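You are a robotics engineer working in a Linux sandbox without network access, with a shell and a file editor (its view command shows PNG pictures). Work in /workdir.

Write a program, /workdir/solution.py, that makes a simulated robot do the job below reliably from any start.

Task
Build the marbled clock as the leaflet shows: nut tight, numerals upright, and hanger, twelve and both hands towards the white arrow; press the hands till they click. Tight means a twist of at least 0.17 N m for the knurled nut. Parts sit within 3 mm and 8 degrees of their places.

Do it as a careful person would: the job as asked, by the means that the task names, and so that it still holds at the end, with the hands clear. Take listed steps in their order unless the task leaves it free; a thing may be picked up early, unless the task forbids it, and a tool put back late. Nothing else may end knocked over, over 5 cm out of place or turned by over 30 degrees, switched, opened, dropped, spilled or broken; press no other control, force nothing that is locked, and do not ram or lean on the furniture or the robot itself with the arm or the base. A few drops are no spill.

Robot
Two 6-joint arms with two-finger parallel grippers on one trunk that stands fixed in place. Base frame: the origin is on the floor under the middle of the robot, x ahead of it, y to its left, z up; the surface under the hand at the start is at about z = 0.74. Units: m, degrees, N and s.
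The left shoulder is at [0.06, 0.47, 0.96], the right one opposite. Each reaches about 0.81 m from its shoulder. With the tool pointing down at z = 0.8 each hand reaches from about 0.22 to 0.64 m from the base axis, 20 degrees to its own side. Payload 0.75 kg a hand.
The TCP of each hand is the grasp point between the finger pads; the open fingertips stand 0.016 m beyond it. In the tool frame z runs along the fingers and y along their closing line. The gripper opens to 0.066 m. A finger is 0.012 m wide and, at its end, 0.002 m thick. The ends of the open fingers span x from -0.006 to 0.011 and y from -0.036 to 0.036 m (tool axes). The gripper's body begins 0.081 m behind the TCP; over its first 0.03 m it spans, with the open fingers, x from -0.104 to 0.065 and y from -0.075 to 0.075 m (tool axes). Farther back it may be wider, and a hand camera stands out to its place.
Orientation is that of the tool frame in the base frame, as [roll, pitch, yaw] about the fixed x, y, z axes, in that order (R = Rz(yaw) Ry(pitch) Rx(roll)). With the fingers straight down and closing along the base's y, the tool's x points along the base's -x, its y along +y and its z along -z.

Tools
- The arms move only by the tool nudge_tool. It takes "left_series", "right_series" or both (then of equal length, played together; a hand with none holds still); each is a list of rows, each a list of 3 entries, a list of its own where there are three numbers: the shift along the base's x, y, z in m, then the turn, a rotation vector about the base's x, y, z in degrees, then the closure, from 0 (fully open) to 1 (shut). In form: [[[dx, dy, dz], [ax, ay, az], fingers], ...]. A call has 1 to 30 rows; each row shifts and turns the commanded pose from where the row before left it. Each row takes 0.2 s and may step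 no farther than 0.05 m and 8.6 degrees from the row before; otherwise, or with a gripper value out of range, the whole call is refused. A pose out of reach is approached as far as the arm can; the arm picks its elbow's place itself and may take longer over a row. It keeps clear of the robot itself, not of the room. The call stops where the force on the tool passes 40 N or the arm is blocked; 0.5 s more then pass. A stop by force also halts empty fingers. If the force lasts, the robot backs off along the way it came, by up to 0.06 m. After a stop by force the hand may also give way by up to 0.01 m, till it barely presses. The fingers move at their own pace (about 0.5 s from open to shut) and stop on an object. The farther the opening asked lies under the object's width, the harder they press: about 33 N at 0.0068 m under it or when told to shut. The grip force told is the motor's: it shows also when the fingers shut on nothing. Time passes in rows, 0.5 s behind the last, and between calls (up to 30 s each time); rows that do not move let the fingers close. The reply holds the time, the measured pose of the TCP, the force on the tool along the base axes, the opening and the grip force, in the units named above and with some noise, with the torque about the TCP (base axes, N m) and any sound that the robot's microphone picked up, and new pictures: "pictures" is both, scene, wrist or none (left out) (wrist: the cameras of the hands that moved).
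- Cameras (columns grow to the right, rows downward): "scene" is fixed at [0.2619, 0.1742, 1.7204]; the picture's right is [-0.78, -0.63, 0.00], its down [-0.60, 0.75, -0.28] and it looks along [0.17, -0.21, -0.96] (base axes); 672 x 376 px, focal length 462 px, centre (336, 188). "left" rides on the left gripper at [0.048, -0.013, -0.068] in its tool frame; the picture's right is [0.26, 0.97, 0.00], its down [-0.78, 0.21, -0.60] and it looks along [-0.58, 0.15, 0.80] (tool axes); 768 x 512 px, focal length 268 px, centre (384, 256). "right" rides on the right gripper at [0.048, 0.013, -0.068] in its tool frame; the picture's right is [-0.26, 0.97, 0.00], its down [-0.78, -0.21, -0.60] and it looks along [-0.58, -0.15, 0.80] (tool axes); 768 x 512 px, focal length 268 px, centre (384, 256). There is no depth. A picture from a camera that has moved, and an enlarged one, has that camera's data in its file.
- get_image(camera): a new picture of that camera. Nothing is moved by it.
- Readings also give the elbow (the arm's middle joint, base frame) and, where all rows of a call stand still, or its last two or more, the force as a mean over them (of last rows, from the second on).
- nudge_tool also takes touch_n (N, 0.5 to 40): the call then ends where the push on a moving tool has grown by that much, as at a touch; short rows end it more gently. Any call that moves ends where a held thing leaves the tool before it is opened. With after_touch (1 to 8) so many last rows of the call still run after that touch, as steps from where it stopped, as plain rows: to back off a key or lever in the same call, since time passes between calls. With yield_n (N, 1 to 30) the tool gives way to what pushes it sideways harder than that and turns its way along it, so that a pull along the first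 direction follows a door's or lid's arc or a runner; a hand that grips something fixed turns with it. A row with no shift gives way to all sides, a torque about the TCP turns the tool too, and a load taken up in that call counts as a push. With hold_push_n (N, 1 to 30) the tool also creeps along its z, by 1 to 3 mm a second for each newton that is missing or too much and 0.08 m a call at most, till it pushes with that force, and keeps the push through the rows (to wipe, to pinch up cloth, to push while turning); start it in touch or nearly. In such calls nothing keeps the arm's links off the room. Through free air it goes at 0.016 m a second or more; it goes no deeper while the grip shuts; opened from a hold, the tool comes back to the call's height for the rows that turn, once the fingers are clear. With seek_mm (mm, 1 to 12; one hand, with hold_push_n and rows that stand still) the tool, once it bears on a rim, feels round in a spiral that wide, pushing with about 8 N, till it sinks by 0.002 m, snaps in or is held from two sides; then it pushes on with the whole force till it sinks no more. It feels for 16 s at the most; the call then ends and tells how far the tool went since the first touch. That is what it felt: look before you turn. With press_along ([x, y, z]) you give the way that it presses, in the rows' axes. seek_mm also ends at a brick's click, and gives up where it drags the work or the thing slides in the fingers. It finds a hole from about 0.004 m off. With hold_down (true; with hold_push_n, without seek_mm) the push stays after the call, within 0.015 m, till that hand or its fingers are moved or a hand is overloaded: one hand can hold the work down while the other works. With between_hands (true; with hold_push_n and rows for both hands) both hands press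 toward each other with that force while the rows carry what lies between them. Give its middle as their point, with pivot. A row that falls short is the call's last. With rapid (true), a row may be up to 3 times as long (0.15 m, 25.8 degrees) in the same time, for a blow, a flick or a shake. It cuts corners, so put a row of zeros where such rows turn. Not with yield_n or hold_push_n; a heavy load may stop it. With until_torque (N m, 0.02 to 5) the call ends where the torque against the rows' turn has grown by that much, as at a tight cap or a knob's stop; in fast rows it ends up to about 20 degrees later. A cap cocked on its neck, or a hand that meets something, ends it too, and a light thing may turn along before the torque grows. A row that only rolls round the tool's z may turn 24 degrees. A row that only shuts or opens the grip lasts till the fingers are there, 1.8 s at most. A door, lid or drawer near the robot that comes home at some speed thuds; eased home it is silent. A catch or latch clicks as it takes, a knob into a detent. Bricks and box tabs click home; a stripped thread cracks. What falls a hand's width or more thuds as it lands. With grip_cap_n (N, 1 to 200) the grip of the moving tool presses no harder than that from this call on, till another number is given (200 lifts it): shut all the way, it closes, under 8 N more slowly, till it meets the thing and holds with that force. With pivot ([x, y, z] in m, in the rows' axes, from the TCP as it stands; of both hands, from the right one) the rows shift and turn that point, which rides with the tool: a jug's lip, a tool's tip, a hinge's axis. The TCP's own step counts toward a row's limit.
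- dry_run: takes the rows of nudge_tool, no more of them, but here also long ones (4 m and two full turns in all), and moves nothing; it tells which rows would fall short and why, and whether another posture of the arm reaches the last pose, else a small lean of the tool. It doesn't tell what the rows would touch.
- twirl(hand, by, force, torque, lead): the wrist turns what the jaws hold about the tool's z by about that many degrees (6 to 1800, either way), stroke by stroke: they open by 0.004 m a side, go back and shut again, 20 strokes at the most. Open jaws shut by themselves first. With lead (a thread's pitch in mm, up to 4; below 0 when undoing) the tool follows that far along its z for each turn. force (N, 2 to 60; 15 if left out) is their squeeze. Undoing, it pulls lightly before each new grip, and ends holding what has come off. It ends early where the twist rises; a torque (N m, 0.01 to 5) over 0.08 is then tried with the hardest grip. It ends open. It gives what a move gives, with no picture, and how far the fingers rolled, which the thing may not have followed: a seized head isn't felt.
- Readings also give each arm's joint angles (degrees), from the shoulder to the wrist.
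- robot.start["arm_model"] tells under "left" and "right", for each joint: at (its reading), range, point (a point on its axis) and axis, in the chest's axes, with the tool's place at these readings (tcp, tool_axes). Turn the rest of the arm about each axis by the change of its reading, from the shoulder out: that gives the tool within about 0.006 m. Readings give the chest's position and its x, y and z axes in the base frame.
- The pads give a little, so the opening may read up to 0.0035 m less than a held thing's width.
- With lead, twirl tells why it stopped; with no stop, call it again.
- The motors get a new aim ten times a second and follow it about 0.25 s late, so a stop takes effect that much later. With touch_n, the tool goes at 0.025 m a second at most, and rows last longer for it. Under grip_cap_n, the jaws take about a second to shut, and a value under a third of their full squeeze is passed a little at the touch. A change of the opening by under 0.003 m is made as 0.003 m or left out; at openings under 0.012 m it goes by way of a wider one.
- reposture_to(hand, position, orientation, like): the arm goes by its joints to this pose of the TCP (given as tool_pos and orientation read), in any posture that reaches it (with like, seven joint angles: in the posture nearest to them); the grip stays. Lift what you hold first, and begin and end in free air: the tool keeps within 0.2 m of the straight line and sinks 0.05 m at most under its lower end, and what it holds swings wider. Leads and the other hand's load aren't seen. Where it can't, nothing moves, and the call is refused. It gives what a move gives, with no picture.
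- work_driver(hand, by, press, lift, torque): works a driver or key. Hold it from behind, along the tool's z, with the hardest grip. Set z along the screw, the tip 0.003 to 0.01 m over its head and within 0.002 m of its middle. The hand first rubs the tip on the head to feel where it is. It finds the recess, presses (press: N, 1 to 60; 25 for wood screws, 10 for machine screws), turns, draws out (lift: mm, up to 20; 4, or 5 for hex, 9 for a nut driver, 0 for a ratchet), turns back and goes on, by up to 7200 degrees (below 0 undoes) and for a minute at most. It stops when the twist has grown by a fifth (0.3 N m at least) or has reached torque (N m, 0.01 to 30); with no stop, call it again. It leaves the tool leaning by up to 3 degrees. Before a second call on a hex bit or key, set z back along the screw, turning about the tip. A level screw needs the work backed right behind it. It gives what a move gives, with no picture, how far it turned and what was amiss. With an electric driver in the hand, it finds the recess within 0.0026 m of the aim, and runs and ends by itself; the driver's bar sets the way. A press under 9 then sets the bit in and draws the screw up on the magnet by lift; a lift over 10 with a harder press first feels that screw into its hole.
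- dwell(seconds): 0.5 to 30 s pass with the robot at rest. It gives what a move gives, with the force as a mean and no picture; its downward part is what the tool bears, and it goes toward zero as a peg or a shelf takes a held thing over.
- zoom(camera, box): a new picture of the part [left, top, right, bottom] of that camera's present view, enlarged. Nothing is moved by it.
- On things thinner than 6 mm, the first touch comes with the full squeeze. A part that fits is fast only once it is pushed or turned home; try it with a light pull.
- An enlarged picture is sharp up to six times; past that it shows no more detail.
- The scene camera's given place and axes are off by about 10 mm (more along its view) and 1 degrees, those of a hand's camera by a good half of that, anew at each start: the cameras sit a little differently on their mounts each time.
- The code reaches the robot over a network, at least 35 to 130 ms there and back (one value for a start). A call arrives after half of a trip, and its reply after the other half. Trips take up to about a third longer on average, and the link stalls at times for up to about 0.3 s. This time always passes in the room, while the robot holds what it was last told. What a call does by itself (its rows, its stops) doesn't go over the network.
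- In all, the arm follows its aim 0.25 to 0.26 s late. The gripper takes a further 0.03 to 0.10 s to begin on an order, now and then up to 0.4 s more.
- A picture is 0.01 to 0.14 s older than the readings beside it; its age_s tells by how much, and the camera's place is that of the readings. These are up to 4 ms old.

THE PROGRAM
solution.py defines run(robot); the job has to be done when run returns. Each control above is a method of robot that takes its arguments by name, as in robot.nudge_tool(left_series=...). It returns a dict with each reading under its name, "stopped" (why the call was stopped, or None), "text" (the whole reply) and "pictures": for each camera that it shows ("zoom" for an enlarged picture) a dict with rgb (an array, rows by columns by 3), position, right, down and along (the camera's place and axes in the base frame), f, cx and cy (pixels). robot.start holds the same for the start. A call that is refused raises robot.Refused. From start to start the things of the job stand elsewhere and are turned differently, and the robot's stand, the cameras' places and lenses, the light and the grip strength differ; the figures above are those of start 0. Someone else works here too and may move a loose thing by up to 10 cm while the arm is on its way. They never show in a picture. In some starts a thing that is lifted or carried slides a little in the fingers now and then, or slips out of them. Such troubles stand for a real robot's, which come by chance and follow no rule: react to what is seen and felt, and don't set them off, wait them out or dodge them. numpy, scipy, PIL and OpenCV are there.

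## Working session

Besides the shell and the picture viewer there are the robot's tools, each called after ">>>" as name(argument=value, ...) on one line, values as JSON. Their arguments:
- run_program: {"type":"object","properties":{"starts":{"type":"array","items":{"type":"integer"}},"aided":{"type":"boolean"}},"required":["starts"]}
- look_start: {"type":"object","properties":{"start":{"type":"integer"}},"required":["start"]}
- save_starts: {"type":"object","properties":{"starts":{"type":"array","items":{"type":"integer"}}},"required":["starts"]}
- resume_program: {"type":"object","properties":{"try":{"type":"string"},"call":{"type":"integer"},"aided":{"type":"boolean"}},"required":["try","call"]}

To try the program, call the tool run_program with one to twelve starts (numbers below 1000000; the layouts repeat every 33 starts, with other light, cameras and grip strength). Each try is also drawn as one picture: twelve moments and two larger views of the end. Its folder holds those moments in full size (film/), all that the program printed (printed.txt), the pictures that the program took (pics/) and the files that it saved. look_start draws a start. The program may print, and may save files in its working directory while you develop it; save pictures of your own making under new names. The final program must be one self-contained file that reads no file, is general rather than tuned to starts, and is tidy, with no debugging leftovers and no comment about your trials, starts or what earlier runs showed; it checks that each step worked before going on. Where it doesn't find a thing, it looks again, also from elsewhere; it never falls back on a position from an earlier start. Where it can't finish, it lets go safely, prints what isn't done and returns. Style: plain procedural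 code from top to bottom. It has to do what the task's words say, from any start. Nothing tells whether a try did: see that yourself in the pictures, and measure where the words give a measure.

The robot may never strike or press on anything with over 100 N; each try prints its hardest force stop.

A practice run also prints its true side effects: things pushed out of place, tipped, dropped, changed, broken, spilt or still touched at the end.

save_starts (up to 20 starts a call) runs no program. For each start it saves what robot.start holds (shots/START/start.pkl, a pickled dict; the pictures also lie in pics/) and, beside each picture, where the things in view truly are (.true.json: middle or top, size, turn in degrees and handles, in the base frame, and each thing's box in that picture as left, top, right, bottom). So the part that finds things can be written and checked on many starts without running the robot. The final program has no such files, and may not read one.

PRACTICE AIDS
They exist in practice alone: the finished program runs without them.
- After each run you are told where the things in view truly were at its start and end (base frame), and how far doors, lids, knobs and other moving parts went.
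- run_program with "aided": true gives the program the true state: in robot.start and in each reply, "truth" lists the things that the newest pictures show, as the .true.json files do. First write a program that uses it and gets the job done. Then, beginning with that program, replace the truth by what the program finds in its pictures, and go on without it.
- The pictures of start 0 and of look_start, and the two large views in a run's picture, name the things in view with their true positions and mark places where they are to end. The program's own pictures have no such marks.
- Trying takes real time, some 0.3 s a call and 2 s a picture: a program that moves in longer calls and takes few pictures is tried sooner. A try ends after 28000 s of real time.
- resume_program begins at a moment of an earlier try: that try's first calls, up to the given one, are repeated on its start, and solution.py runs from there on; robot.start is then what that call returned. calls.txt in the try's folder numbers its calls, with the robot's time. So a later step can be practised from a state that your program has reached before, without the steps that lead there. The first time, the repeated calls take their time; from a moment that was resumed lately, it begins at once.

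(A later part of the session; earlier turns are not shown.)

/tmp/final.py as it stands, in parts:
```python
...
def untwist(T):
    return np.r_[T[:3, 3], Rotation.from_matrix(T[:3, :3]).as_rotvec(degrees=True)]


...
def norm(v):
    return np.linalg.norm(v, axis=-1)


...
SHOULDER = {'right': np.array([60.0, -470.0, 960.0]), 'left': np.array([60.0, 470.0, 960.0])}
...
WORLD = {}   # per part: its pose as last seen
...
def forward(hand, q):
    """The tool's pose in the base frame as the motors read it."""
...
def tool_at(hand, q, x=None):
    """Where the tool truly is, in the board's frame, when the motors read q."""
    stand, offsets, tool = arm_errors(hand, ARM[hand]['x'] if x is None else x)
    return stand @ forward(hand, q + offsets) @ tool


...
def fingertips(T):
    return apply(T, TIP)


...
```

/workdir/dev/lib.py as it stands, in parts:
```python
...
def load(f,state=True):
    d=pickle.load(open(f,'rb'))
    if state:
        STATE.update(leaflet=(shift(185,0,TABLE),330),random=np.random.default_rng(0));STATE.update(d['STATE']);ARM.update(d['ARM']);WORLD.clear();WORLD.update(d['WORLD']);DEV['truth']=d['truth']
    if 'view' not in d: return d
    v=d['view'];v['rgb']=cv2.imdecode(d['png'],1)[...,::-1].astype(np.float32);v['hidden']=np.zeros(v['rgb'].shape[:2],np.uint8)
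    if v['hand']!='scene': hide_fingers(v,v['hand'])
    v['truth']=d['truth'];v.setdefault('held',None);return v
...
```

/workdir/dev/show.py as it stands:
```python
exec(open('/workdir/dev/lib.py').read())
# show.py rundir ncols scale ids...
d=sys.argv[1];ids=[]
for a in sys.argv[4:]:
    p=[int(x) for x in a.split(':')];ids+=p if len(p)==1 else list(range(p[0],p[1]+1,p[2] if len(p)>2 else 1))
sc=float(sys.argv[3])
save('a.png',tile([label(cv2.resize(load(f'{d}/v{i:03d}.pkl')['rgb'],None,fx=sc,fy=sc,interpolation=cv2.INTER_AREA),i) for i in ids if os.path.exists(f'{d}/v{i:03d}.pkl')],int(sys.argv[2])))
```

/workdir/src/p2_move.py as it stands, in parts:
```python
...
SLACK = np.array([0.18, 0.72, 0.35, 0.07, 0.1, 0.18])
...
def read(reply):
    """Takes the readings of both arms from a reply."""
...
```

```bash
cd /workdir && cat > /tmp/t.py <<'EOF'
exec(open('/workdir/dev/lib.py').read())
for run,t in (('049_start220',1134.7),('049_start220',1254.1),('049_start229',920.2),('049_start203',350.3),('049_start200',493.2),('048_start23',274.7),('049_start205',480.3),('049_start212',429.1)):
    try: d=load('runs/%s/end.pkl'%run)
    except Exception as e: print(run,e); continue
    print(run,t)
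    for k,hand,tm,q,cmd,sl,F,tq,op,more in d['trace']:
        if t-11<tm<t+1.5:
            print('  %.1f'%tm, 'tip', fingertips(tool_at(hand,q)), 'cmd-q-slack', (cmd-q-sl)[:3], 'slack', sl[:3], 'F', F, 'op %.1f'%op, more[0])
EOF
python3 /tmp/t.py
```

```text
049_start220 1134.7
  1123.9 tip [189.75  40.13 807.54] cmd-q-slack [ 0.01  2.06 -0.32] slack [ 0.18  0.72 -0.35] F [ 0.5 -0.5  4.2] op 27.8 33
  1125.1 tip [190.36  40.2  775.72] cmd-q-slack [-0.02 -1.16 -0.46] slack [ 0.18  0.72 -0.35] F [-9.1  5.   3.9] op 27.8 33
  1126.7 tip [190.2   35.33 759.41] cmd-q-slack [-0.11 -1.42 -0.41] slack [-0.18  0.72 -0.35] F [-13.1   6.6   4.4] op 27.8 3
  1127.5 tip [191.49  35.91 757.64] cmd-q-slack [-0.1  -1.74 -0.58] slack [-0.18 -0.72  0.35] F [16.7 -9.1 -6.7] op 27.8 1
  1128.3 tip [190.45  36.11 759.56] cmd-q-slack [-0.11 -1.77 -0.7 ] slack [-0.18 -0.72 -0.35] F [-1.  -0.6 -6.9] op 27.8 1
  1129.0 tip [192.09  36.29 761.11] cmd-q-slack [-0.1  -1.83 -0.56] slack [-0.18 -0.72 -0.35] F [ 1.2 -0.9 -5.2] op 27.8 1
  1130.0 tip [194.16  34.94 758.57] cmd-q-slack [ 0.06 -1.06 -1.13] slack [ 0.18  0.72 -0.35] F [-12.7   8.9   4.4] op 27.8 2
  1130.9 tip [195.05  34.09 753.74] cmd-q-slack [ 0.15 -1.67 -0.04] slack [ 0.18  0.72 -0.35] F [-11.6   7.4   3.3] op 27.8 1
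  1131.7 tip [192.29  34.79 750.46] cmd-q-slack [ 0.12 -1.62 -0.73] slack [ 0.18 -0.72  0.35] F [17.5 -9.5 -7.6] op 27.8 1
  1132.5 tip [191.78  32.89 753.05] cmd-q-slack [ 0.03 -1.57 -0.74] slack [ 0.18 -0.72 -0.35] F [ 0.8  0.5 -5.7] op 27.8 1
  1133.7 tip [195.24  31.83 752.21] cmd-q-slack [ 0.03 -1.25 -0.73] slack [ 0.18  0.72 -0.35] F [-10.6   7.2   3.6] op 27.8 3
  1134.7 tip [194.86  31.29 751.72] cmd-q-slack [-0.01 -1.42 -0.45] slack [ 0.18  0.72 -0.35] F [-14.7   8.6   4.4] op 14.4 1
  1136.0 tip [192.23  32.14 754.48] cmd-q-slack [-0.03 -1.84 -0.43] slack [ 0.18 -0.72  0.35] F [ 8.8 -4.1 -6.8] op 14.4 4
049_start220 1254.1
  1244.7 tip [180.66 -96.71 821.36] cmd-q-slack [0.08 2.63 0.58] slack [-0.18  0.72 -0.35] F [1.4 1.8 3.2] op 27.8 34
  1246.1 tip [180.02 -96.87 773.81] cmd-q-slack [ 0.1  -1.97  0.22] slack [-0.18  0.72 -0.35] F [-13.6  -8.3   4.8] op 27.8 34
  1247.8 tip [183.99 -94.54 761.33] cmd-q-slack [ 0.25 -1.91  0.32] slack [ 0.18  0.72 -0.35] F [-13.7  -9.6   4.1] op 27.8 3
  1248.6 tip [182.87 -93.36 759.24] cmd-q-slack [ 0.21 -1.99  0.16] slack [0.18 0.72 0.35] F [3.8 2.3 2.3] op 27.8 1
  1249.5 tip [184.   -90.6  753.25] cmd-q-slack [ 0.27 -1.87  0.29] slack [ 0.18  0.72 -0.35] F [-15.   -9.3   4.2] op 27.8 2
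  1250.3 tip [184.72 -91.24 751.13] cmd-q-slack [ 0.32 -2.06  0.49] slack [0.18 0.72 0.35] F [-4.9 -4.7  2.8] op 27.8 1
  1251.1 tip [183.08 -90.79 749.25] cmd-q-slack [ 0.36 -2.18  0.24] slack [ 0.18 -0.72  0.35] F [17.9 11.9 -6.3] op 27.8 1
  1251.9 tip [182.9  -90.89 750.1 ] cmd-q-slack [ 0.26 -2.17  0.16] slack [ 0.18 -0.72 -0.35] F [ 5.3  3.2 -6.6] op 27.8 1
  1253.1 tip [184.56 -88.81 750.86] cmd-q-slack [ 0.24 -1.68 -0.04] slack [ 0.18  0.72 -0.35] F [-14.5 -10.3   4.5] op 27.8 3
  1254.1 tip [185.5  -88.38 750.98] cmd-q-slack [ 0.27 -1.81  0.17] slack [ 0.18  0.72 -0.35] F [-13.3  -9.7   5.1] op 14.4 1
  1255.5 tip [183.72 -89.42 754.55] cmd-q-slack [ 0.25 -1.97 -0.28] slack [ 0.18 -0.72  0.35] F [14.1  8.5 -7.4] op 14.4 4
049_start229 920.2
  912.5 tip [147.17 -46.92 789.29] cmd-q-slack [ 0.09 -1.04 -0.56] slack [0.18 0.72 0.35] F [2.5 1.6 3.8] op 31.9 18
  914.1 tip [148.71 -43.03 774.07] cmd-q-slack [ 0.08 -1.   -0.93] slack [ 0.18  0.72 -0.35] F [-9.3 -8.4  4.3] op 31.9 3
  914.8 tip [150.03 -42.1  775.43] cmd-q-slack [ 0.06 -1.04 -0.83] slack [ 0.18  0.72 -0.35] F [-10.2  -7.1   4.3] op 31.9 1
  915.8 tip [152.59 -38.55 766.34] cmd-q-slack [ 0.03 -1.4  -0.29] slack [ 0.18  0.72 -0.35] F [-10.2  -9.    4.1] op 31.9 2
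  916.5 tip [150.47 -38.76 764.11] cmd-q-slack [-0.01 -1.66 -0.35] slack [-0.18 -0.72  0.35] F [12.7 10.5 -6.7] op 31.9 1
  917.3 tip [151.68 -39.27 766.11] cmd-q-slack [-0.04 -1.74 -0.2 ] slack [-0.18 -0.72  0.35] F [10.4  7.  -7.2] op 31.9 1
  918.1 tip [151.49 -39.37 766.51] cmd-q-slack [-0.08 -1.79 -0.17] slack [-0.18 -0.72  0.35] F [ 7.4  6.3 -6.1] op 31.9 1
  919.2 tip [153.22 -38.01 765.81] cmd-q-slack [-0.1  -1.38 -0.4 ] slack [-0.18  0.72 -0.35] F [-10.9  -7.7   3.5] op 31.9 3
  920.2 tip [153.28 -37.16 765.82] cmd-q-slack [-0.07 -1.55 -0.07] slack [-0.18  0.72 -0.35] F [-12.1  -6.3   4.2] op 19.4 1
  921.5 tip [152.06 -39.43 770.  ] cmd-q-slack [-0.07 -1.64 -0.47] slack [-0.18 -0.72  0.35] F [13.6  8.7 -6.2] op 19.4 4
049_start203 350.3
  344.3 tip [ 68.83 -15.65 775.81] cmd-q-slack [-0.08 -1.33 -0.46] slack [0.18 0.72 0.35] F [-0.6 -0.6  3.8] op 27.5 23
  345.6 tip [ 71.24 -19.65 767.15] cmd-q-slack [ 0.12 -1.19 -0.99] slack [ 0.18  0.72 -0.35] F [-15.8  13.    3.1] op 27.5 2
  346.4 tip [ 71.32 -20.81 770.12] cmd-q-slack [ 0.16 -1.3  -0.53] slack [ 0.18 -0.72 -0.35] F [-3.1  4.3 -4. ] op 27.5 1
  347.4 tip [ 71.02 -23.89 760.29] cmd-q-slack [ 0.05 -1.2  -0.93] slack [ 0.18  0.72 -0.35] F [-15.5  10.8   3.4] op 27.5 2
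  348.2 tip [ 70.92 -24.09 761.09] cmd-q-slack [-0.02 -1.13 -1.03] slack [-0.18  0.72 -0.35] F [-16.3  11.7   3.3] op 27.5 1
  349.4 tip [ 74.38 -27.18 759.33] cmd-q-slack [ 0.05 -1.24 -0.41] slack [ 0.18  0.72 -0.35] F [ 1.5 -0.8  2.3] op 27.5 3
  350.3 tip [ 73.65 -27.13 759.41] cmd-q-slack [ 0.02 -1.23 -0.39] slack [ 0.18  0.72 -0.35] F [-12.8   8.9   3.9] op 14.8 1
  351.7 tip [ 70.67 -25.26 760.25] cmd-q-slack [-0.01 -1.81 -0.47] slack [ 0.18 -0.72  0.35] F [11.6 -9.1 -6.9] op 14.8 4
049_start200 493.2
  482.5 tip [-126.72  -95.16  840.64] cmd-q-slack [-0.34  4.79  0.72] slack [-0.18  0.72  0.35] F [-8.7 11.4  1.5] op 36.0 68
  484.6 tip [-125.16  -99.96  783.75] cmd-q-slack [-0.07 -1.24 -0.4 ] slack [-0.18  0.72  0.35] F [ 1.7 -2.7  3.7] op 36.0 68
  486.2 tip [-126.04 -100.42  769.32] cmd-q-slack [ 0.05 -1.1  -0.98] slack [ 0.18  0.72 -0.35] F [-7.  10.6  3.7] op 36.0 3
  487.0 tip [-125.88 -100.79  768.81] cmd-q-slack [ 0.09 -1.44 -0.4 ] slack [ 0.18  0.72 -0.35] F [-7.4 12.2  3. ] op 36.0 1
  487.8 tip [-125.04 -102.11  769.7 ] cmd-q-slack [ 0.15 -1.56 -0.22] slack [ 0.18 -0.72  0.35] F [  9.  -12.5  -5.4] op 36.0 1
  488.8 tip [-124.5  -104.87  764.45] cmd-q-slack [ 0.13 -1.15 -0.44] slack [ 0.18  0.72 -0.35] F [-3.7  5.   3.2] op 36.0 2
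  489.5 tip [-128.34 -102.89  759.52] cmd-q-slack [ 0.11 -1.45 -0.36] slack [ 0.18  0.72 -0.35] F [-6.7 10.1  3.3] op 36.0 1
  490.3 tip [-127.05 -103.26  759.69] cmd-q-slack [ 0.09 -1.56 -0.34] slack [ 0.18 -0.72  0.35] F [ 6.9 -6.4 -6.2] op 36.0 1
  491.1 tip [-126.95 -103.79  760.6 ] cmd-q-slack [ 0.05 -1.62 -0.28] slack [-0.18 -0.72  0.35] F [ 5.5 -7.7 -6.5] op 36.0 1
  492.2 tip [-125.16 -105.14  759.83] cmd-q-slack [ 0.06 -1.11 -0.6 ] slack [ 0.18  0.72 -0.35] F [-4.8  8.2  3. ] op 36.0 3
  493.2 tip [-126.01 -105.73  759.02] cmd-q-slack [ 0.02 -1.26 -0.53] slack [ 0.18  0.72 -0.35] F [-3.2  6.1  2.9] op 23.8 1
  494.6 tip [-126.31 -104.45  763.86] cmd-q-slack [-0.04 -1.54 -0.5 ] slack [ 0.18 -0.72  0.35] F [ 7.6 -9.5 -7.7] op 23.8 4
048_start23 274.7
  265.1 tip [ 38.01 -92.91 771.01] cmd-q-slack [-0.14 -0.76 -1.72] slack [-0.18  0.72  0.35] F [1.3 2.  3. ] op 35.9 39
  266.8 tip [ 43.03 -85.32 765.85] cmd-q-slack [ 0.16 -1.2  -0.82] slack [ 0.18  0.72 -0.35] F [-12.6 -13.6   4.4] op 35.9 3
  267.6 tip [ 43.69 -84.06 765.74] cmd-q-slack [ 0.25 -1.43 -0.83] slack [ 0.18 -0.72  0.35] F [13.  12.4 -5.4] op 35.9 1
  268.4 tip [ 41.23 -83.78 766.02] cmd-q-slack [ 0.18 -1.42 -1.16] slack [ 0.18 -0.72  0.35] F [14.6 15.2 -7.5] op 35.9 1
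  269.2 tip [ 41.92 -83.21 769.81] cmd-q-slack [ 0.13 -1.29 -0.97] slack [-0.18 -0.72 -0.35] F [-2.  -1.5 -4.8] op 35.9 1
  270.2 tip [ 43.01 -76.7  762.52] cmd-q-slack [ 0.1  -1.52 -0.37] slack [ 0.18  0.72 -0.35] F [-13.  -14.5   3.6] op 35.9 2
  271.0 tip [ 42.26 -76.57 761.67] cmd-q-slack [ 0.11 -1.8   0.11] slack [-0.18 -0.72  0.35] F [12.3 14.2 -3.8] op 35.9 1
  272.0 tip [ 41.63 -78.14 759.63] cmd-q-slack [ 0.06 -2.    0.31] slack [-0.18 -0.72  0.35] F [14.9 13.7 -6.5] op 35.9 1
  272.8 tip [ 40.74 -79.15 757.89] cmd-q-slack [ 0.01 -2.05 -0.04] slack [-0.18 -0.72  0.35] F [11.8 12.6 -7.6] op 35.9 1
  273.7 tip [ 41.   -76.47 761.37] cmd-q-slack [ 0.2  -1.35 -0.58] slack [ 0.18  0.72 -0.35] F [-12.7 -14.3   4.2] op 35.9 2
  274.7 tip [ 42.32 -75.03 761.63] cmd-q-slack [ 0.16 -1.46 -0.41] slack [ 0.18  0.72 -0.35] F [5.1 3.7 1.5] op 22.0 1
  275.9 tip [ 40.12 -77.55 761.51] cmd-q-slack [-0.3  -1.41 -0.61] slack [-0.18 -0.72  0.35] F [14.8 17.4 -5.2] op 22.0 3
049_start205 480.3
  470.0 tip [-29.11 275.93 817.96] cmd-q-slack [ 0.09 -0.89 -0.55] slack [0.18 0.72 0.35] F [ 1.3 -0.5  4.2] op 19.7 46
  471.9 tip [-20.7  277.58 796.  ] cmd-q-slack [-0.21 -1.12 -0.3 ] slack [-0.18  0.72 -0.35] F [-4.4  1.4  3.4] op 19.7 5
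  472.8 tip [-20.88 280.62 796.83] cmd-q-slack [-0.01 -0.93 -0.19] slack [-0.18 -0.72  0.35] F [ 4.8 -5.8 -6.3] op 19.7 1
  473.6 tip [-22.52 281.39 794.18] cmd-q-slack [ 0.05 -1.03 -0.45] slack [0.18 0.72 0.35] F [-0.5  0.9  0.8] op 19.7 1
  474.4 tip [-21.14 281.29 797.6 ] cmd-q-slack [ 0.06 -0.75 -0.38] slack [ 0.18 -0.72 -0.35] F [ 1.   0.8 -5.1] op 19.7 1
  475.2 tip [-21.45 279.79 797.63] cmd-q-slack [-0.02 -0.75 -0.17] slack [ 0.18 -0.72 -0.35] F [ 0.5  1.6 -4.8] op 19.7 1
  476.1 tip [-20.79 278.72 798.24] cmd-q-slack [ 0.   -0.67 -0.14] slack [ 0.18 -0.72 -0.35] F [ 3.6 -4.1 -6.2] op 19.7 1
  476.9 tip [-22.16 282.39 798.8 ] cmd-q-slack [-0.04 -0.61 -0.18] slack [ 0.18 -0.72 -0.35] F [ 0.1  1.6 -2.8] op 19.7 1
  477.7 tip [-21.78 279.73 798.32] cmd-q-slack [-0.05 -0.63 -0.12] slack [ 0.18 -0.72 -0.35] F [ 2.8 -1.4 -4.1] op 19.7 1
  479.3 tip [-24.46 282.45 784.73] cmd-q-slack [ 0.03 -0.94 -0.4 ] slack [-0.18  0.72  0.35] F [-1.2  0.4  4.4] op 19.7 5
  480.3 tip [-23.44 282.66 784.86] cmd-q-slack [ 0.15 -0.99 -0.34] slack [-0.18  0.72  0.35] F [-0.8 -0.1  6.2] op 12.5 1
049_start212 429.1
  419.5 tip [-64.92 -55.75 804.92] cmd-q-slack [-0.01 -1.18 -0.21] slack [-0.18  0.72  0.35] F [ 0.5 -2.7  4.7] op 19.6 77
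  421.3 tip [-63.94 -57.62 785.46] cmd-q-slack [-0.05 -1.26  0.13] slack [-0.18  0.72  0.35] F [ 2.2 -2.5  3.8] op 19.6 5
  422.1 tip [-65.62 -56.91 785.35] cmd-q-slack [-0.09 -1.13  0.11] slack [-0.18 -0.72  0.35] F [  8.  -12.   -2.2] op 19.6 1
  422.9 tip [-66.22 -56.21 784.15] cmd-q-slack [-0.14 -1.02 -0.16] slack [-0.18  0.72  0.35] F [ 2.4 -4.8  7.3] op 19.4 1
  423.6 tip [-66.46 -56.1  784.33] cmd-q-slack [-0.22 -1.07  0.13] slack [-0.18  0.72 -0.35] F [-6.5  9.1  4.9] op 19.6 1
  424.4 tip [-66.5  -56.11 784.33] cmd-q-slack [-0.19 -1.09  0.17] slack [-0.18  0.72 -0.35] F [-1.3  2.3  3.6] op 19.6 1
  425.2 tip [-66.36 -55.52 784.52] cmd-q-slack [-0.24 -1.11  0.3 ] slack [-0.18  0.72 -0.35] F [-7.3  6.7  4.6] op 19.6 1
  426.0 tip [-66.36 -55.52 784.52] cmd-q-slack [-0.24 -1.11  0.3 ] slack [-0.18  0.72 -0.35] F [-5.2  4.3  3.7] op 19.6 1
  426.7 tip [-65.46 -55.84 784.43] cmd-q-slack [-0.29 -1.11  0.22] slack [-0.18  0.72 -0.35] F [ 2.5 -3.7  4.8] op 19.4 1
  428.1 tip [-66.03 -57.88 782.87] cmd-q-slack [-0.49 -0.41  0.09] slack [-0.18  0.72  0.35] F [-0.3 -3.  11.1] op 19.6 4
  429.1 tip [-68.32 -53.95 774.3 ] cmd-q-slack [-0.44 -1.19  0.05] slack [-0.18  0.72  0.35] F [-2.8  1.5  5.2] op 0.0 1
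  429.9 tip [-69.26 -52.87 773.39] cmd-q-slack [-0.46 -1.2  -0.06] slack [0.16 0.08 0.19] F [-1.3 -0.3  0.9] op 0.0 1
```

```bash
cd /workdir && cat > /tmp/t.py <<'EOF'
exec(open('/workdir/dev/lib.py').read())
R=[]
for n,f in enumerate(sorted(glob.glob('runs/049_*/end.pkl'))):
    d=load(f)
    last={}
    for k,hand,tm,q,cmd,sl,F,tq,op,more in d['trace']:
        if hand in last and not more[1] and more[0]<8:
            q0=last[hand]
            T=tool_at(hand,q)
            if fingertips(T)[2]>764 and op>15:
                W=forward(hand,q)[:3,3]-100*forward(hand,q)[:3,2]-SHOULDER[hand]
                R.append((n,hand=='left',norm(W[:2]),*(q-q0),*(cmd-q),*sl,*q))
        last[hand]=q
R=np.array(R);print(R.shape)
for j in range(6):
    dq,e,sl=R[:,3+j],R[:,9+j],R[:,15+j]
    print('joint',j,'SLACK',SLACK[j])
    for lo,hi in ((200,380),(380,440),(440,500),(500,550),(550,600),(600,700)):
        m=(R[:,2]>lo)&(R[:,2]<=hi)
        a=e[m&(dq>0.1)&(sl>0.9*SLACK[j])];b=e[m&(dq<-0.1)&(sl<-0.9*SLACK[j])]
        if len(a)>5 and len(b)>5: print('  r',lo,hi,len(a),len(b),'mid %.2f half %.2f  sd %.2f %.2f'%((np.median(a)+np.median(b))/2,(np.median(a)-np.median(b))/2,1.48*np.median(abs(a-np.median(a))),1.48*np.median(abs(b-np.median(b)))))
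j=1;dq,e,sl=R[:,3+j],R[:,9+j],R[:,15+j]
for n in range(12):
  for h in (0,1):
    m=(R[:,0]==n)&(R[:,1]==h)&(abs(dq)>0.1)&(sl*np.sign(dq)>0.9*SLACK[j])
    if m.sum()<30: continue
    s=np.sign(dq[m]);r=(R[m,2]-480)/100
    A=np.c_[np.ones(m.sum()),r,s,s*r];w=np.ones(m.sum())
    for _ in range(5):
        c=np.linalg.lstsq(A*w[:,None],e[m]*w,rcond=None)[0];w=1/np.sqrt(1+((A@c-e[m])/.2)**2)
    print(n,h,m.sum(),c,1.48*np.median(abs(A@c-e[m])))
EOF
python3 /tmp/t.py
```

```text
(6286, 27)
joint 0 SLACK 0.18
  r 200 380 45 49 mid 0.01 half 0.29  sd 0.14 0.14
  r 380 440 46 52 mid 0.02 half 0.25  sd 0.11 0.12
  r 440 500 62 68 mid 0.00 half 0.23  sd 0.14 0.16
  r 500 550 219 293 mid -0.07 half 0.20  sd 0.16 0.10
  r 550 600 310 1079 mid 0.00 half 0.24  sd 0.12 0.12
  r 600 700 21 14 mid -0.02 half 0.26  sd 0.09 0.12
joint 1 SLACK 0.72
  r 200 380 85 113 mid -0.85 half 0.62  sd 0.12 0.15
  r 380 440 78 114 mid -1.03 half 0.69  sd 0.15 0.17
  r 440 500 165 185 mid -1.17 half 0.74  sd 0.11 0.15
  r 500 550 502 633 mid -1.21 half 0.72  sd 0.14 0.29
  r 550 600 1383 1018 mid -1.27 half 0.79  sd 0.22 0.28
  r 600 700 110 49 mid -1.50 half 0.88  sd 0.19 0.19
joint 2 SLACK 0.35
  r 200 380 71 83 mid -0.36 half 0.35  sd 0.16 0.16
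  r 380 440 91 63 mid -0.39 half 0.36  sd 0.20 0.19
  r 440 500 162 117 mid -0.49 half 0.38  sd 0.23 0.23
  r 500 550 755 384 mid -0.54 half 0.35  sd 0.20 0.28
  r 550 600 1226 1198 mid -0.59 half 0.43  sd 0.29 0.34
  r 600 700 83 58 mid -0.72 half 0.24  sd 0.42 0.35
joint 3 SLACK 0.07
  r 200 380 111 107 mid -0.07 half 0.07  sd 0.32 0.29
  r 380 440 87 88 mid -0.02 half 0.10  sd 0.22 0.30
  r 440 500 140 163 mid -0.02 half 0.13  sd 0.29 0.33
  r 500 550 530 408 mid 0.01 half 0.09  sd 0.23 0.21
  r 550 600 1412 770 mid 0.00 half 0.12  sd 0.19 0.20
  r 600 700 53 90 mid -0.15 half 0.06  sd 0.26 0.23
joint 4 SLACK 0.1
  r 200 380 107 90 mid 0.06 half 0.09  sd 0.19 0.16
  r 380 440 100 91 mid 0.08 half 0.12  sd 0.19 0.25
  r 440 500 168 208 mid 0.00 half 0.11  sd 0.24 0.25
  r 500 550 445 800 mid -0.07 half 0.12  sd 0.26 0.26
  r 550 600 1268 1404 mid -0.11 half 0.16  sd 0.30 0.35
  r 600 700 83 94 mid -0.08 half 0.07  sd 0.33 0.35
joint 5 SLACK 0.18
  r 200 380 104 95 mid 0.04 half 0.25  sd 0.32 0.35
  r 380 440 70 103 mid 0.03 half 0.25  sd 0.27 0.22
  r 440 500 167 193 mid -0.05 half 0.26  sd 0.29 0.33
  r 500 550 400 872 mid -0.13 half 0.36  sd 0.25 0.27
  r 550 600 778 1605 mid -0.07 half 0.36  sd 0.24 0.24
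  r 600 700 107 45 mid 0.02 half 0.16  sd 0.21 0.33
0 0 95 [-1.19 -0.24  0.73  0.11] 0.1593580620252846
0 1 361 [-1.11 -0.18  0.74  0.09] 0.21218385955718277
1 0 73 [-1.19 -0.24  0.8   0.07] 0.14652222108657992
1 1 232 [-1.06 -0.16  0.62  0.03] 0.2118998904458955
2 0 96 [-1.17 -0.24  0.79  0.08] 0.12857280342956287
2 1 270 [-1.11 -0.11  0.72  0.06] 0.22860879883898072
3 0 92 [-1.39 -0.04  0.84  0.04] 0.19437780887896597
3 1 302 [-1.1  -0.18  0.7   0.1 ] 0.26151461593067393
4 0 146 [-1.18 -0.24  0.76  0.11] 0.11416430206710428
4 1 270 [-1.12 -0.15  0.75  0.04] 0.20257208279335834
5 0 92 [-1.2  -0.21  0.74  0.12] 0.13980080727672484
5 1 357 [-1.12 -0.17  0.75  0.09] 0.20121485296307026
6 0 131 [-1.19 -0.24  0.73  0.1 ] 0.11583157603196156
6 1 210 [-1.09 -0.17  0.68  0.11] 0.18816684247967838
7 0 128 [-1.24 -0.18  0.79  0.05] 0.15649570817168307
7 1 223 [-1.11 -0.19  0.71 -0.  ] 0.20445289692733914
8 0 395 [-1.14 -0.13  0.74  0.09] 0.2521083955996988
9 0 117 [-1.21 -0.24  0.77  0.11] 0.12676786178043062
9 1 217 [-1.1  -0.13  0.63  0.04] 0.22610749730731988
10 0 39 [-1.25 -0.17  0.77  0.09] 0.10730839777687622
10 1 238 [-1.09 -0.27  0.65  0.08] 0.16630827001806114
11 0 112 [-1.24 -0.25  0.77  0.13] 0.15425267126855624
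11 1 234 [-1.09 -0.13  0.75  0.1 ] 0.2154711080208323
```

```bash
cd /workdir && grep -n "STEP\|plan\|picked\|targets\|drag\|search\|again\|held\|REPLY\|BEHIND\|calib" runs/049_start205/notes.txt | sed -n '/STEP hour/,$p' | cut -c1-200 | head -90
```

```text
568:1211.7 STEP hour True ('movement', array([  0.,   0., 780.]), 0.0, 0) ('hanger', array([  0.05,   0.22, 770.  ]), -5.0, 0) ('face', array([  0.,   0., 778.]), 1.0, 0) ('hour', array([  0.01,  -0.4
570:1211.7 plan minute right total inf lean 4.95 G [  4.45   0.   -11.77] [ 0. -1. -0.]
571:1211.7 plan minute right total inf lean 4.95 G [  4.45   0.   -11.77] [ 0. -1. -0.]
572:1211.7 plan minute right total 42.6 lean 35.0 G [  6.01 -16.65  -0.96] [0.54 0.15 0.83]
574:1227.4 calib right 28 1.0 [ 0.62  0.71 -0.13 -0.01  0.01  0.06] 0.38 0.84 False
576:1227.4 again minute [-0.69 -0.04 -1.05 -1.26 -0.65  0.  ] 0.43 0.56
577:1236.4 picked minute miss [-0.45 -0.08  0.35] opening 12.2 q [ 19.78  55.    65.58  34.45  37.29 118.69]
578:1239.5 targets minute direct inf staged 21.26 False
580:1249.9 calib right 0 0.0 [0. 0. 0. 0. 0. 0.] 0.0 0.54 False
581:1249.9 calib right 30 1.0 [ 2.56 17.82  7.83 -1.78 -0.1  -2.57] 3.29 11.6 True
583:1260.8 calib right 0 0.0 [0. 0. 0. 0. 0. 0.] 0.0 0.54 False
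584:1260.8 calib right 126 1.0 [10.86 22.26  1.14 -0.34  0.34 -2.57] 3.69 11.97 True
587:1263.6 calib right 79 0.99 [-0.01  2.76  0.97 -0.15 -0.1  -0.08] 2.33 1.12 False
589:1263.6 search minute [ -92.01 -251.99  760.5 ] tilt 90.01 outline 0.94 share 0.79 gap 0.39 0.79 1.26
590:1263.6 plan minute right total inf lean 6.87 G [  4.45   0.   -11.77] [ 0. -1. -0.]
591:1263.6 plan minute right total 26.95 lean -34.72 G [ -0.   -11.02   8.61] [ 1. -0.  0.]
592:1263.6 plan minute right total 17.53 lean -35.0 G [ -5.18 -14.16   0.01] [ 0. -0.  1.]
594:1271.7 calib right 68 1.0 [-4.48 -0.21 -1.47  0.66  0.04 -0.01] 0.82 2.56 False
595:1271.7 calib right 68 1.0 [-4.63 -0.25 -1.25  0.65  0.07  0.01] 0.12 11.76 True
597:1271.7 again minute [ 2.51 -1.18  3.58  0.23  0.62 -0.22] 0.64 0.71
598:1279.9 picked minute miss [0.71 0.53 1.6 ] opening 10.3 q [  50.4    19.68  141.98 -114.49   23.44  148.49]
599:1283.1 targets minute direct inf staged 13.99 False
601:1290.0 calib right 26 0.96 [-0.36  0.13 -0.3  -0.11 -0.17  0.25] 1.49 0.77 False
603:1300.9 calib right 127 0.99 [ 0.05  0.58  0.14  0.03 -0.11 -0.09] 0.74 0.67 False
606:1303.0 calib right 127 0.99 [ 0.04  0.26 -0.21  0.02  0.01  0.07] 0.42 0.53 False
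608:1303.0 search minute [-153.08 -221.37  771.3 ] tilt 180.0 outline 0.17 share 0.16 gap 13.8 0.14 -0.09
610:1306.0 calib right 165 1.0 [ 0.07 -0.12 -0.26  0.02  0.04 -0.02] 0.34 0.53 False
612:1308.0 calib right 124 0.98 [ 0.14  0.17  0.11  0.01  0.02 -0.03] 0.18 0.5 False
615:1310.1 calib right 167 0.98 [-0.    0.06  0.47  0.02  0.    0.06] 0.89 0.47 False
618:1312.5 calib right 83 0.99 [-0.02  0.37 -0.11 -0.05  0.02  0.02] 0.59 0.49 False
620:1312.5 search minute [-113.43 -309.22  747.28] tilt 168.81 outline 0.82 share 0.67 gap -1.22 0.55 0.88
621:1312.5 plan minute right total inf lean -5.82 G [  4.45   0.   -11.77] [ 0. -1. -0.]
622:1312.5 plan minute right total 82.45 lean 14.16 G [  7.82   0.   -10.83] [ 0. -1. -0.]
623:1312.5 plan minute right total 71.46 lean 25.0 G [ 10.46  -0.82 -13.08] [-0.02 -1.    0.05]
625:1319.7 calib right 0 0.0 [0. 0. 0. 0. 0. 0.] 0.0 0.76 False
626:1319.7 calib right 0 0.0 [0. 0. 0. 0. 0. 0.] 0.0 11.3 True
628:1319.7 again minute [ 0.68  0.17  0.17 -2.63 -0.23  0.24] 0.93 0.93
629:1324.8 picked minute miss [ 0.07 -0.35 -0.61] opening 15.8 q [ 46.37  28.45 119.54 -24.84  53.75 -22.31]
630:1327.8 targets minute direct inf staged 66.03 False
632:1332.4 calib right 54 0.98 [-0.27 -0.21  0.21 -0.    0.09  0.04] 0.27 0.75 False
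634:1342.2 calib right 139 1.0 [ 0.32 -0.57  0.26 -0.02 -0.06  0.06] 0.75 0.67 False
637:1344.6 calib right 131 1.0 [ 0.25 -0.12  0.26 -0.05  0.04 -0.09] 0.74 0.54 False
639:1344.6 search minute [-121.84 -254.43  757.48] tilt 179.99 outline 0.96 share 0.74 gap 0.42 0.74 1.22
640:1344.6 plan minute right total 33.57 lean 25.01 G [  7.82   0.   -10.83] [ 0. -1. -0.]
641:1344.6 plan minute right total 43.26 lean 25.01 G [  7.82   0.   -10.83] [ 0. -1. -0.]
642:1344.6 plan minute right total 29.21 lean 25.0 G [  7.77  -0.87 -11.84] [-0.11 -0.99  0.  ]
644:1350.8 calib right 70 0.99 [-0.17 -0.11  0.32  0.    0.12 -0.02] 0.89 0.49 False
646:1350.8 again minute [ 0.09  0.09 -0.18 -1.22 -0.27  0.04] 0.99 0.95
647:1359.0 picked minute miss [-0.13 -0.21 -0.12] opening 15.8 q [ 53.01  31.09 111.34 -21.59  59.66 -25.53]
648:1362.0 targets minute direct inf staged 29.03 False
650:1366.8 calib right 73 0.91 [ 0.3   0.18  0.09 -0.01  0.    0.02] 0.44 0.47 False
652:1377.7 calib right 173 1.0 [ 0.15 -0.27 -0.27 -0.04 -0.05  0.02] 0.44 0.49 False
655:1380.3 calib right 125 0.98 [-0.04  0.1  -0.2  -0.06 -0.04 -0.03] 0.38 0.49 False
657:1380.3 search minute [ -92.45 -195.35  758.76] tilt 169.83 outline 0.96 share 0.76 gap 1.26 0.6 1.24
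658:1380.3 plan minute right total 21.73 lean -34.89 G [ -5.3    0.   -13.02] [-0. -1. -0.]
660:1386.7 calib right 82 0.92 [-0.01 -0.33 -0.7   0.09  0.01  0.12] 1.07 0.67 False
662:1386.7 again minute [-0.3  -0.25 -0.04 -0.28  0.09  0.04] 1.0 0.75
663:1396.0 picked minute miss [-0.87 -0.03 -0.59] opening 16.1 q [  31.47   24.43  130.81   87.07   26.87 -135.82]
664:1399.2 pic 213 right held_minute
665:1399.2 held minute [ 5.27  0.46  1.26 -0.18  1.86 -2.97] outline 1.0 share 0.65 match 1.0 opening 16.1
666:1399.2 targets minute direct inf staged 14.51 True
667:1406.2 pic 214 right held_minute
668:1406.2 calib right 157 0.98 [ 0.2  -0.13  0.35  0.12  0.    0.05] 0.93 0.54 False
669:1406.2 pic 215 right held_minute
670:1406.2 held minute [ 1.04  0.17  0.48 -0.12  0.24 -0.15] outline 0.79 share 0.73 match 1.0 opening 16.1
672:1417.4 calib right 99 0.99 [ 0.01  0.18 -0.38 -0.01  0.    0.02] 0.54 0.5 False
675:1419.9 calib right 54 0.98 [-0.36  0.07 -0.01  0.02  0.05 -0.02] 0.36 0.47 False
677:1419.9 search minute [ -79.35 -195.46  757.5 ] tilt 0.0 outline 0.35 share 0.18 gap 2.75 0.15 0.36
679:1423.0 calib right 165 1.0 [ 0.29  0.08 -0.11  0.02 -0.    0.06] 0.49 0.48 False
681:1425.4 calib right 152 1.0 [-0.03  0.31 -0.23  0.01 -0.02 -0.05] 0.6 0.46 False
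684:1427.9 calib right 80 1.0 [-0.09 -0.35 -0.05  0.01  0.07 -0.01] 0.6 0.45 False
687:1430.5 calib right 62 0.95 [ 0.19 -0.11  0.06  0.01  0.06 -0.03] 0.48 0.44 False
689:1430.5 search minute [-112.35 -196.2   757.48] tilt 0.01 outline 0.99 share 0.74 gap -0.93 0.74 1.24
690:1430.5 plan minute right total 4.59 lean 5.01 G [-4.11 -1.7  11.77] [ 0.38 -0.92  0.  ]
692:1436.8 calib right 0 0.0 [0. 0. 0. 0. 0. 0.] 0.0 0.47 False
693:1436.8 calib right 0 0.0 [0. 0. 0. 0. 0. 0.] 0.0 12.13 True
695:1436.8 again minute [ 0.43 -0.52 -0.53 -0.31  0.56  0.48] 1.0 0.98
696:1442.8 picked minute miss [0.76 0.73 0.18] opening 15.6 q [  47.86   24.35  119.43   -4.81   33.22 -151.25]
697:1445.8 pic 228 right held_minute
698:1445.8 held minute [ 0.09 -0.2   0.14 -1.34 -1.19  0.99] outline 0.97 share 0.91 match 1.0 opening 15.6
699:1445.8 targets minute direct 3.63 staged 8.39 True
701:1452.8 calib right 35 1.0 [-0.31 -0.22  0.12 -0.05 -0.02  0.04] 0.53 0.51 False
703:1452.8 pic 230 right held_minute
704:1452.8 held minute [ 0.21  0.12  0.95 -1.32  1.18 -0.04] outline 0.86 share 0.89 match 1.0 opening 15.6
712:1463.3 pic 231 right held_minute
713:1463.3 held minute [ 0.    0.01  0.24 -0.87  0.2   0.08] outline 0.9 share 0.9 match 1.0 opening 15.6
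717:1465.1 REPLY right None ['heard: snap']
720:1472.5 calib right 91 0.99 [-0.06 -0.64 -0.51 -0.07 -0.03 -0.07] 1.33 0.77 False
724:1475.1 calib right 77 0.99 [-0.13  0.01 -0.12 -0.09 -0.05 -0.01] 0.57 0.53 False
728:1475.1 STEP minute True ('movement', array([-16.,  -8., 780.]), -3.0, 0) ('hanger', array([-15.9 ,  -7.29, 770.  ]), -7.0, 0) ('face', array([-15.,  -8., 778.]), -1.0, 0) ('minute', array([-15.99,
```

```bash
cd /workdir && grep -n "STEP\|plan\|picked\|targets\|drag\|search\|again\|held\|REPLY\|BEHIND\| face " runs/049_start212/notes.txt | sed -n '/STEP washer/,/STEP face/p' | cut -c1-250 | head -70
```

```text
184: 287.9 STEP washer True ('movement', array([ -1.,   0., 780.]), 0.0, 0) ('hanger', array([  0.01,  -0.49, 770.  ]), 2.0, 0) ('face', array([  0., 205., 786.]), 25.0, 0) ('washer', array([ -1.,  -1., 772.]), -86.0, 0)
201: 317.9 plan twelve left total 8.14 lean 25.0 G [-5.03  5.99 11.83] [-0.77 -0.64  0.  ]
205: 334.7 again twelve [-0.38  0.11  0.1   0.38 -0.16  0.1 ] 1.0 0.62
206: 342.8 picked twelve miss [-0.89  0.42 -1.63] opening 19.4 q [ 45.49  51.87  65.99  23.42  44.11 124.35]
207: 345.7 pic 77 left held_twelve
208: 345.7 held twelve [ 0.    0.2  -1.43 -0.11  0.24  0.09] outline 0.98 share 0.52 match 0.97 opening 19.4
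209: 345.7 targets twelve direct inf staged 6.09 True
210: 358.3 pic 78 left held_twelve
213: 358.3 pic 79 left held_twelve
214: 358.3 held twelve [ 0.1  -0.1   1.15 -1.15 -0.9   0.17] outline 1.0 share 0.69 match 0.96 opening 19.4
221: 372.0 search twelve [-120.04   74.42  763.5 ] tilt 0.01 outline 1.0 share 0.82 gap 1.48 0.8 1.32
222: 372.0 plan face left total 1.16 lean 35.35 G [-7.45 74.07 10.23] [-0.   -1.    0.07]
225: 377.6 face [  0.29 204.72 790.23  -0.07  -0.07  24.99] 49 38 111
226: 387.0 picked face miss [-0.93  0.78 -0.97] opening 12.9 q [ 37.95  19.19 131.09 -75.49  28.25 -47.57]
227: 389.9 pic 85 left held_face
228: 389.9 face [  1.27 203.91 824.11  -0.96  -1.03  24.28] 54 23 96
229: 389.9 targets face direct 0.48 staged inf True
230: 393.6 REPLY left stopped in row 12 (left hand): the held thing left the tool; the commanded pose is now the measured one ['stopped in row 12 (left hand): the held thing left the tool; the commanded pose is now the measured one']
233: 401.7 face [  5.2  -33.96 779.56  18.51  -0.76  18.16] 28 10 72
234: 401.7 face [  5.5  -35.59 780.48  20.14   0.46  15.82] 31 8 73
235: 401.7 plan face left total 1.92 lean 14.86 G [-74.07   7.45  10.23] [-1.    0.   -0.07]
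238: 419.5 face [  3.36 -32.71 781.78  19.63   1.21  11.8 ] 28 3 39
239: 429.1 picked face miss [-0.1   3.17 -6.92] opening 0.0 q [ 55.91  43.94  76.82   0.56  42.16 159.07]
242: 436.2 face [ -9.37 -62.05 782.04  12.12  -6.78 -16.79] 22 10 63
243: 436.2 face [ -9.57 -62.96 782.33  12.88  -7.   -18.21] 29 7 64
244: 436.2 plan face left total 2.63 lean 20.83 G [-74.07   7.45  10.23] [-1.    0.   -0.07]
247: 440.4 face [ -9.86 -65.08 781.71  13.38  -7.49 -17.88] 28 0 33
248: 445.4 picked face miss [-0.63  2.11 -2.52] opening 0.0 q [ 51.21  41.6   83.32  21.85  37.75 104.49]
251: 457.3 face [ 12.85 -62.81 770.43  10.83 -11.25  -0.03] 17 0 29
254: 470.0 face [ -2.69 -59.2  782.83  -2.97  -1.84  19.93] 10 2 21
257: 478.4 face [ 12.73 -52.31 768.5    1.57  -4.13  -0.01] 10 0 33
262: 484.3 try face [163.47 -34.46 786.  ] 2.16
265: 486.9 face [173.16 -19.83 782.64  18.1  -24.11  -0.01] 22 0 44
268: 496.0 face [188.93 -41.39 792.44 -12.03  -6.53  -0.02] 13 0 19
271: 505.0 face [173.5  -18.32 773.4    5.67  -8.86  -0.01] 12 0 28
272: 505.0 try face [ 79.81 -36.7  786.  ] 2.18
275: 507.6 face [ 99.64 -22.53 762.96   6.61 -13.36  -0.03] 14 0 32
278: 516.4 face [ 76.29 -37.5  784.46  -2.86  -2.19  19.09] 7 9 29
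281: 525.4 face [ 96.94 -19.85 767.19   8.76 -14.87   0.  ] 17 0 33
290: 570.2 try face [ -88.38 -297.18  786.  ] 2.08
293: 581.3 face [ -94.38 -315.84  803.98    2.05    6.     -0.  ] 9 0 20
296: 593.5 face [ -94.87 -320.45  796.01   -2.21    3.45    5.62] 15 4 29
299: 603.0 face [ -83.72 -307.55  791.35    0.3     1.91  -30.75] 13 5 27
300: 603.0 try face [ 81.97 269.51 786.  ] 2.42
303: 612.6 face [ 74.56 290.95 768.32  -3.77   5.61  -0.  ] 21 0 39
307: 617.1 face [ 67.9  254.02 784.12  -4.57  29.39   0.04] 23 0 40
310: 627.8 face [ 96.43 280.67 769.56   3.06 -18.29   0.04] 14 0 27
311: 627.8 try face [-133.38  268.27  786.  ] 2.55
315: 631.0 face [-121.58  268.09  774.68   -0.55   -9.73    0.02] 17 0 29
318: 638.5 face [-151.92  262.51  766.61   -5.91   14.7    -0.03] 13 0 29
322: 646.7 face [-95.29 297.41 767.37   4.77  -0.84  25.05] 78 17 143
323: 646.7 face [-95.28 297.49 767.21   4.54  -0.87  25.18] 76 16 143
324: 646.7 plan face left total 3.63 lean 36.41 G [ -7.45 -74.07  10.23] [-0.   -1.   -0.07]
328: 657.5 face [-96.09 297.64 768.31   5.28  -1.11  25.51] 36 28 84
329: 666.5 picked face miss [-0.82  0.66 -0.82] opening 12.8 q [ 50.63  28.98 122.24 -60.04  43.47 -56.22]
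330: 669.5 pic 115 left held_face
331: 669.5 face [-96.96 297.62 799.53   4.48  -0.58  25.92] 20 0 33
332: 669.5 targets face direct 1.52 staged inf True
335: 675.1 pic 117 left held_face
336: 675.1 face [ -0.18   3.69 824.25   0.9   -0.44   1.61] 22 0 34
352: 690.5 pic 118 left held_face
353: 690.5 face [ -1.48   1.19 783.04   1.09  -0.66   2.63] 19 0 21
357: 697.4 face [ -0.93   1.3  781.93   0.     0.06   0.57] 83 36 171
358: 697.4 face [ -0.93   1.28 781.93   0.04   0.04   0.58] 85 35 171
359: 697.4 STEP face True ('movement', array([ -1.,   1., 780.]), 0.0, 0) ('hanger', array([ -0.98,   1.27, 770.  ]), 3.0, 0) ('face', array([ -1.,   1., 778.]), -89.0, 0) ('face', array([ -1.,   1., 778.]), -89.0, 0)
```

```bash
cd /workdir && cat > /tmp/t.py <<'EOF'
exec(open('/workdir/dev/lib.py').read())
d=load('runs/049_start205/end.pkl')
load('runs/049_start205/cp_hour.pkl')
print(untwist(WORLD['minute']))
for k,hand,tm,q,cmd,sl,F,tq,op,more in d['trace']:
    if 1220<tm<1260:
        print('  %.1f'%tm, 'tip', fingertips(tool_at(hand,q)), 'cmd-q-slack', (cmd-q-sl), 'F', F, 'op %.1f'%op, more[0])
for n in range(185,196):
    v=load('runs/049_start205/v%03d.pkl'%n); t=v['truth']
    print(n, v['tag'], [(k[:8],t[k]['centre'],t[k]['yaw']) for k in ('green lesson board','minute hand') if k in t])
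EOF
python3 /tmp/t.py; grep -n " pic " runs/049_start205/notes.txt | awk '$1~/:12[0-9][0-9]/'
```

```text
[ 177.58 -189.5   749.57  -53.2    63.31  -73.06]
  1224.5 tip [ 158.24 -236.34  864.9 ] cmd-q-slack [  3.11  11.61  -4.43   8.9  -10.23  24.67] F [-13.2  -4.2   0.4] op 27.6 41
  1227.4 tip [ 172.89 -196.64  774.34] cmd-q-slack [ 0.08 -1.12 -0.75  0.03  0.19 -0.14] F [2.1 0.1 4.8] op 27.6 41
  1229.0 tip [ 173.89 -189.99  763.23] cmd-q-slack [ 0.06 -1.14 -1.    0.05  0.13  0.16] F [-13.   -5.3   2.4] op 27.6 3
  1229.9 tip [ 175.29 -189.36  765.47] cmd-q-slack [ 0.08 -1.24 -0.81  0.27 -0.15  0.11] F [-1.6 -2.  -5.2] op 27.6 1
  1230.7 tip [ 177.57 -188.63  766.92] cmd-q-slack [ 0.08 -1.32 -0.75 -0.13  0.27  0.14] F [13.9  4.7 -5.1] op 27.6 1
  1231.5 tip [ 176.3  -189.12  765.74] cmd-q-slack [ 0.08 -1.39 -0.83 -0.09  0.38  0.17] F [13.6  3.5 -6.6] op 27.6 1
  1232.5 tip [ 176.8  -187.19  760.56] cmd-q-slack [ 0.15 -0.93 -1.27 -0.32  0.3   0.42] F [-12.   -4.1   4.5] op 27.6 2
  1233.3 tip [ 178.7  -186.79  758.75] cmd-q-slack [ 0.16 -1.17 -0.8  -0.04  0.21  0.22] F [-14.4  -6.    2.6] op 27.6 1
  1234.2 tip [ 177.79 -185.98  758.25] cmd-q-slack [ 0.1  -1.24 -0.71 -0.03  0.18  0.22] F [12.5  4.3 -4.8] op 27.6 1
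  1235.4 tip [ 178.8  -185.28  753.24] cmd-q-slack [ 0.13 -1.35 -0.55 -0.    0.11  0.43] F [-14.   -4.9   3.7] op 27.6 3
  1236.4 tip [ 181.87 -185.1   756.42] cmd-q-slack [ 0.13 -1.32  0.    0.49  0.11  0.08] F [-10.1  -3.5   4. ] op 12.2 1
  1237.9 tip [ 181.75 -187.1   762.83] cmd-q-slack [ 0.31 -1.34 -0.32  0.16  0.33  0.72] F [16.4  3.8 -7. ] op 12.0 4
  1239.5 tip [ 177.35 -184.55  782.52] cmd-q-slack [ 0.09 -1.62 -0.55 -0.28 -0.04  0.57] F [15.   4.2 -5.9] op 10.1 5
  1246.2 tip [ -69.12 -226.91  873.57] cmd-q-slack [  2.48   6.58   8.1   -3.3   -4.27 -25.27] F [11.7  6.7 -3.3] op 10.1 45
  1249.9 tip [-120.89 -255.14  789.84] cmd-q-slack [ 0.04 -1.15 -0.4   0.26 -0.04 -0.35] F [-1.8 -0.8  2.4] op 9.8 45
  1251.6 tip [-122.21 -253.64  772.45] cmd-q-slack [ 0.   -0.87 -0.66  0.02  0.46 -0.41] F [0.8 1.2 4.6] op 10.1 4
  1252.4 tip [-122.61 -254.25  771.42] cmd-q-slack [-0.04 -1.02 -0.46  0.05  0.35 -0.12] F [-8.6 -4.4  4.2] op 10.1 1
  1253.9 tip [-123.08 -254.88  769.48] cmd-q-slack [-0.02 -0.5  -0.29  0.05 -0.64  0.03] F [-9.9 -6.1 15.5] op 10.1 4
  1254.7 tip [-123.11 -254.78  769.5 ] cmd-q-slack [-0.02 -0.57 -0.2   0.03  0.12  0.  ] F [-2.8 -0.8  0.4] op 10.1 1
  1255.7 tip [-123.43 -255.01  769.92] cmd-q-slack [-0.05 -0.99 -0.5   0.11  0.18 -0.21] F [-3.9 -2.  -0.3] op 28.1 1
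  1257.2 tip [-121.17 -253.66  778.86] cmd-q-slack [-0.13 -1.12 -0.49 -0.06  0.36  0.04] F [-0.9  0.6 -5.9] op 28.1 4
  1258.4 tip [-121.33 -253.88  799.08] cmd-q-slack [-0.18 -1.08 -0.52  0.05  0.32  0.36] F [-0.2 -0.5 -5.8] op 28.1 3
185 pick_minute [('green le', [0.435, -0.007, 0.761], -93.0), ('minute h', [0.352, -0.25, 0.758], 13.0)]
186 pick_minute [('green le', [0.435, -0.007, 0.761], -93.0), ('minute h', [0.306, -0.253, 0.813], -3.0)]
187 inspect_minute [('green le', [0.435, -0.007, 0.761], -93.0), ('minute h', [0.309, -0.29, 0.751], 176.0)]
188 inspect_minute [('green le', [0.435, -0.007, 0.761], -93.0), ('minute h', [0.309, -0.29, 0.751], 176.0)]
189 inspect_minute [('green le', [0.435, -0.007, 0.761], -93.0), ('minute h', [0.309, -0.29, 0.751], 176.0)]
190 inspect_minute [('green le', [0.435, -0.007, 0.761], -93.0), ('minute h', [0.309, -0.29, 0.751], 176.0)]
191 survey [('green le', [0.435, -0.007, 0.761], -93.0), ('minute h', [0.309, -0.29, 0.751], 176.0)]
192 survey [('green le', [0.435, -0.007, 0.761], -93.0), ('minute h', [0.309, -0.29, 0.751], 176.0)]
193 inspect_minute [('green le', [0.435, -0.007, 0.761], -93.0), ('minute h', [0.309, -0.29, 0.751], 176.0)]
194 inspect_minute [('green le', [0.435, -0.007, 0.761], -93.0), ('minute h', [0.309, -0.29, 0.751], 176.0)]
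195 inspect_minute [('green le', [0.435, -0.007, 0.761], -93.0), ('minute h', [0.309, -0.29, 0.751], 176.0)]
559:1209.3 pic 173 left check_hour
562:1209.3 pic 174 left check_hour
563:1211.7 pic 175 left check_hour
566:1211.7 pic 176 left check_hour
573:1227.4 pic 177 right pick_minute
575:1227.4 pic 178 right pick_minute
579:1249.9 pic 179 right pick_minute
582:1260.8 pic 180 right inspect_minute
585:1260.8 pic 181 right inspect_minute
586:1263.6 pic 182 right inspect_minute
588:1263.6 pic 183 right inspect_minute
593:1271.7 pic 184 right pick_minute
596:1271.7 pic 185 right pick_minute
600:1290.0 pic 186 right pick_minute
```

```bash
cd /workdir && cat > /tmp/t.py <<'EOF'
exec(open('/workdir/dev/lib.py').read())
for n in range(172,185):
    v=load('runs/049_start205/v%03d.pkl'%n); t=v['truth']
    print(n, v['tag'], [(k[:8],t[k]['centre'],t[k]['yaw'],t[k]['tilt']) for k in ('green lesson board','minute hand') if k in t])
EOF
python3 /tmp/t.py; python3 dev/show.py runs/049_start205 3 0.55 177 178 179 180 181 184
```

```text
172 held_hour [('green le', [0.45, 0.0, 0.761], -90.0, 0), ('minute h', [0.626, -0.21, 0.746], -92.0, 90)]
173 check_hour [('green le', [0.45, 0.0, 0.761], -90.0, 0), ('minute h', [0.626, -0.21, 0.746], -92.0, 90)]
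174 check_hour [('green le', [0.45, 0.0, 0.761], -90.0, 0), ('minute h', [0.626, -0.21, 0.746], -92.0, 90)]
175 check_hour [('green le', [0.45, 0.0, 0.761], -90.0, 0), ('minute h', [0.626, -0.21, 0.746], -92.0, 90)]
176 check_hour [('green le', [0.45, 0.0, 0.761], -90.0, 0), ('minute h', [0.626, -0.21, 0.746], -92.0, 90)]
177 pick_minute [('green le', [0.45, 0.0, 0.761], -90.0, 0), ('minute h', [0.626, -0.21, 0.746], -92.0, 90)]
178 pick_minute [('green le', [0.45, 0.0, 0.761], -90.0, 0), ('minute h', [0.626, -0.21, 0.746], -92.0, 90)]
179 pick_minute [('green le', [0.435, -0.007, 0.761], -93.0, 0), ('minute h', [0.351, -0.251, 0.771], -2.0, 84)]
180 inspect_minute [('green le', [0.435, -0.007, 0.761], -93.0, 0), ('minute h', [0.352, -0.25, 0.758], 13.0, 90)]
181 inspect_minute [('green le', [0.435, -0.007, 0.761], -93.0, 0), ('minute h', [0.352, -0.25, 0.758], 13.0, 90)]
182 inspect_minute [('green le', [0.435, -0.007, 0.761], -93.0, 0), ('minute h', [0.352, -0.25, 0.758], 13.0, 90)]
183 inspect_minute [('green le', [0.435, -0.007, 0.761], -93.0, 0), ('minute h', [0.352, -0.25, 0.758], 13.0, 90)]
184 pick_minute [('green le', [0.435, -0.007, 0.761], -93.0, 0), ('minute h', [0.352, -0.25, 0.758], 13.0, 90)]
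```

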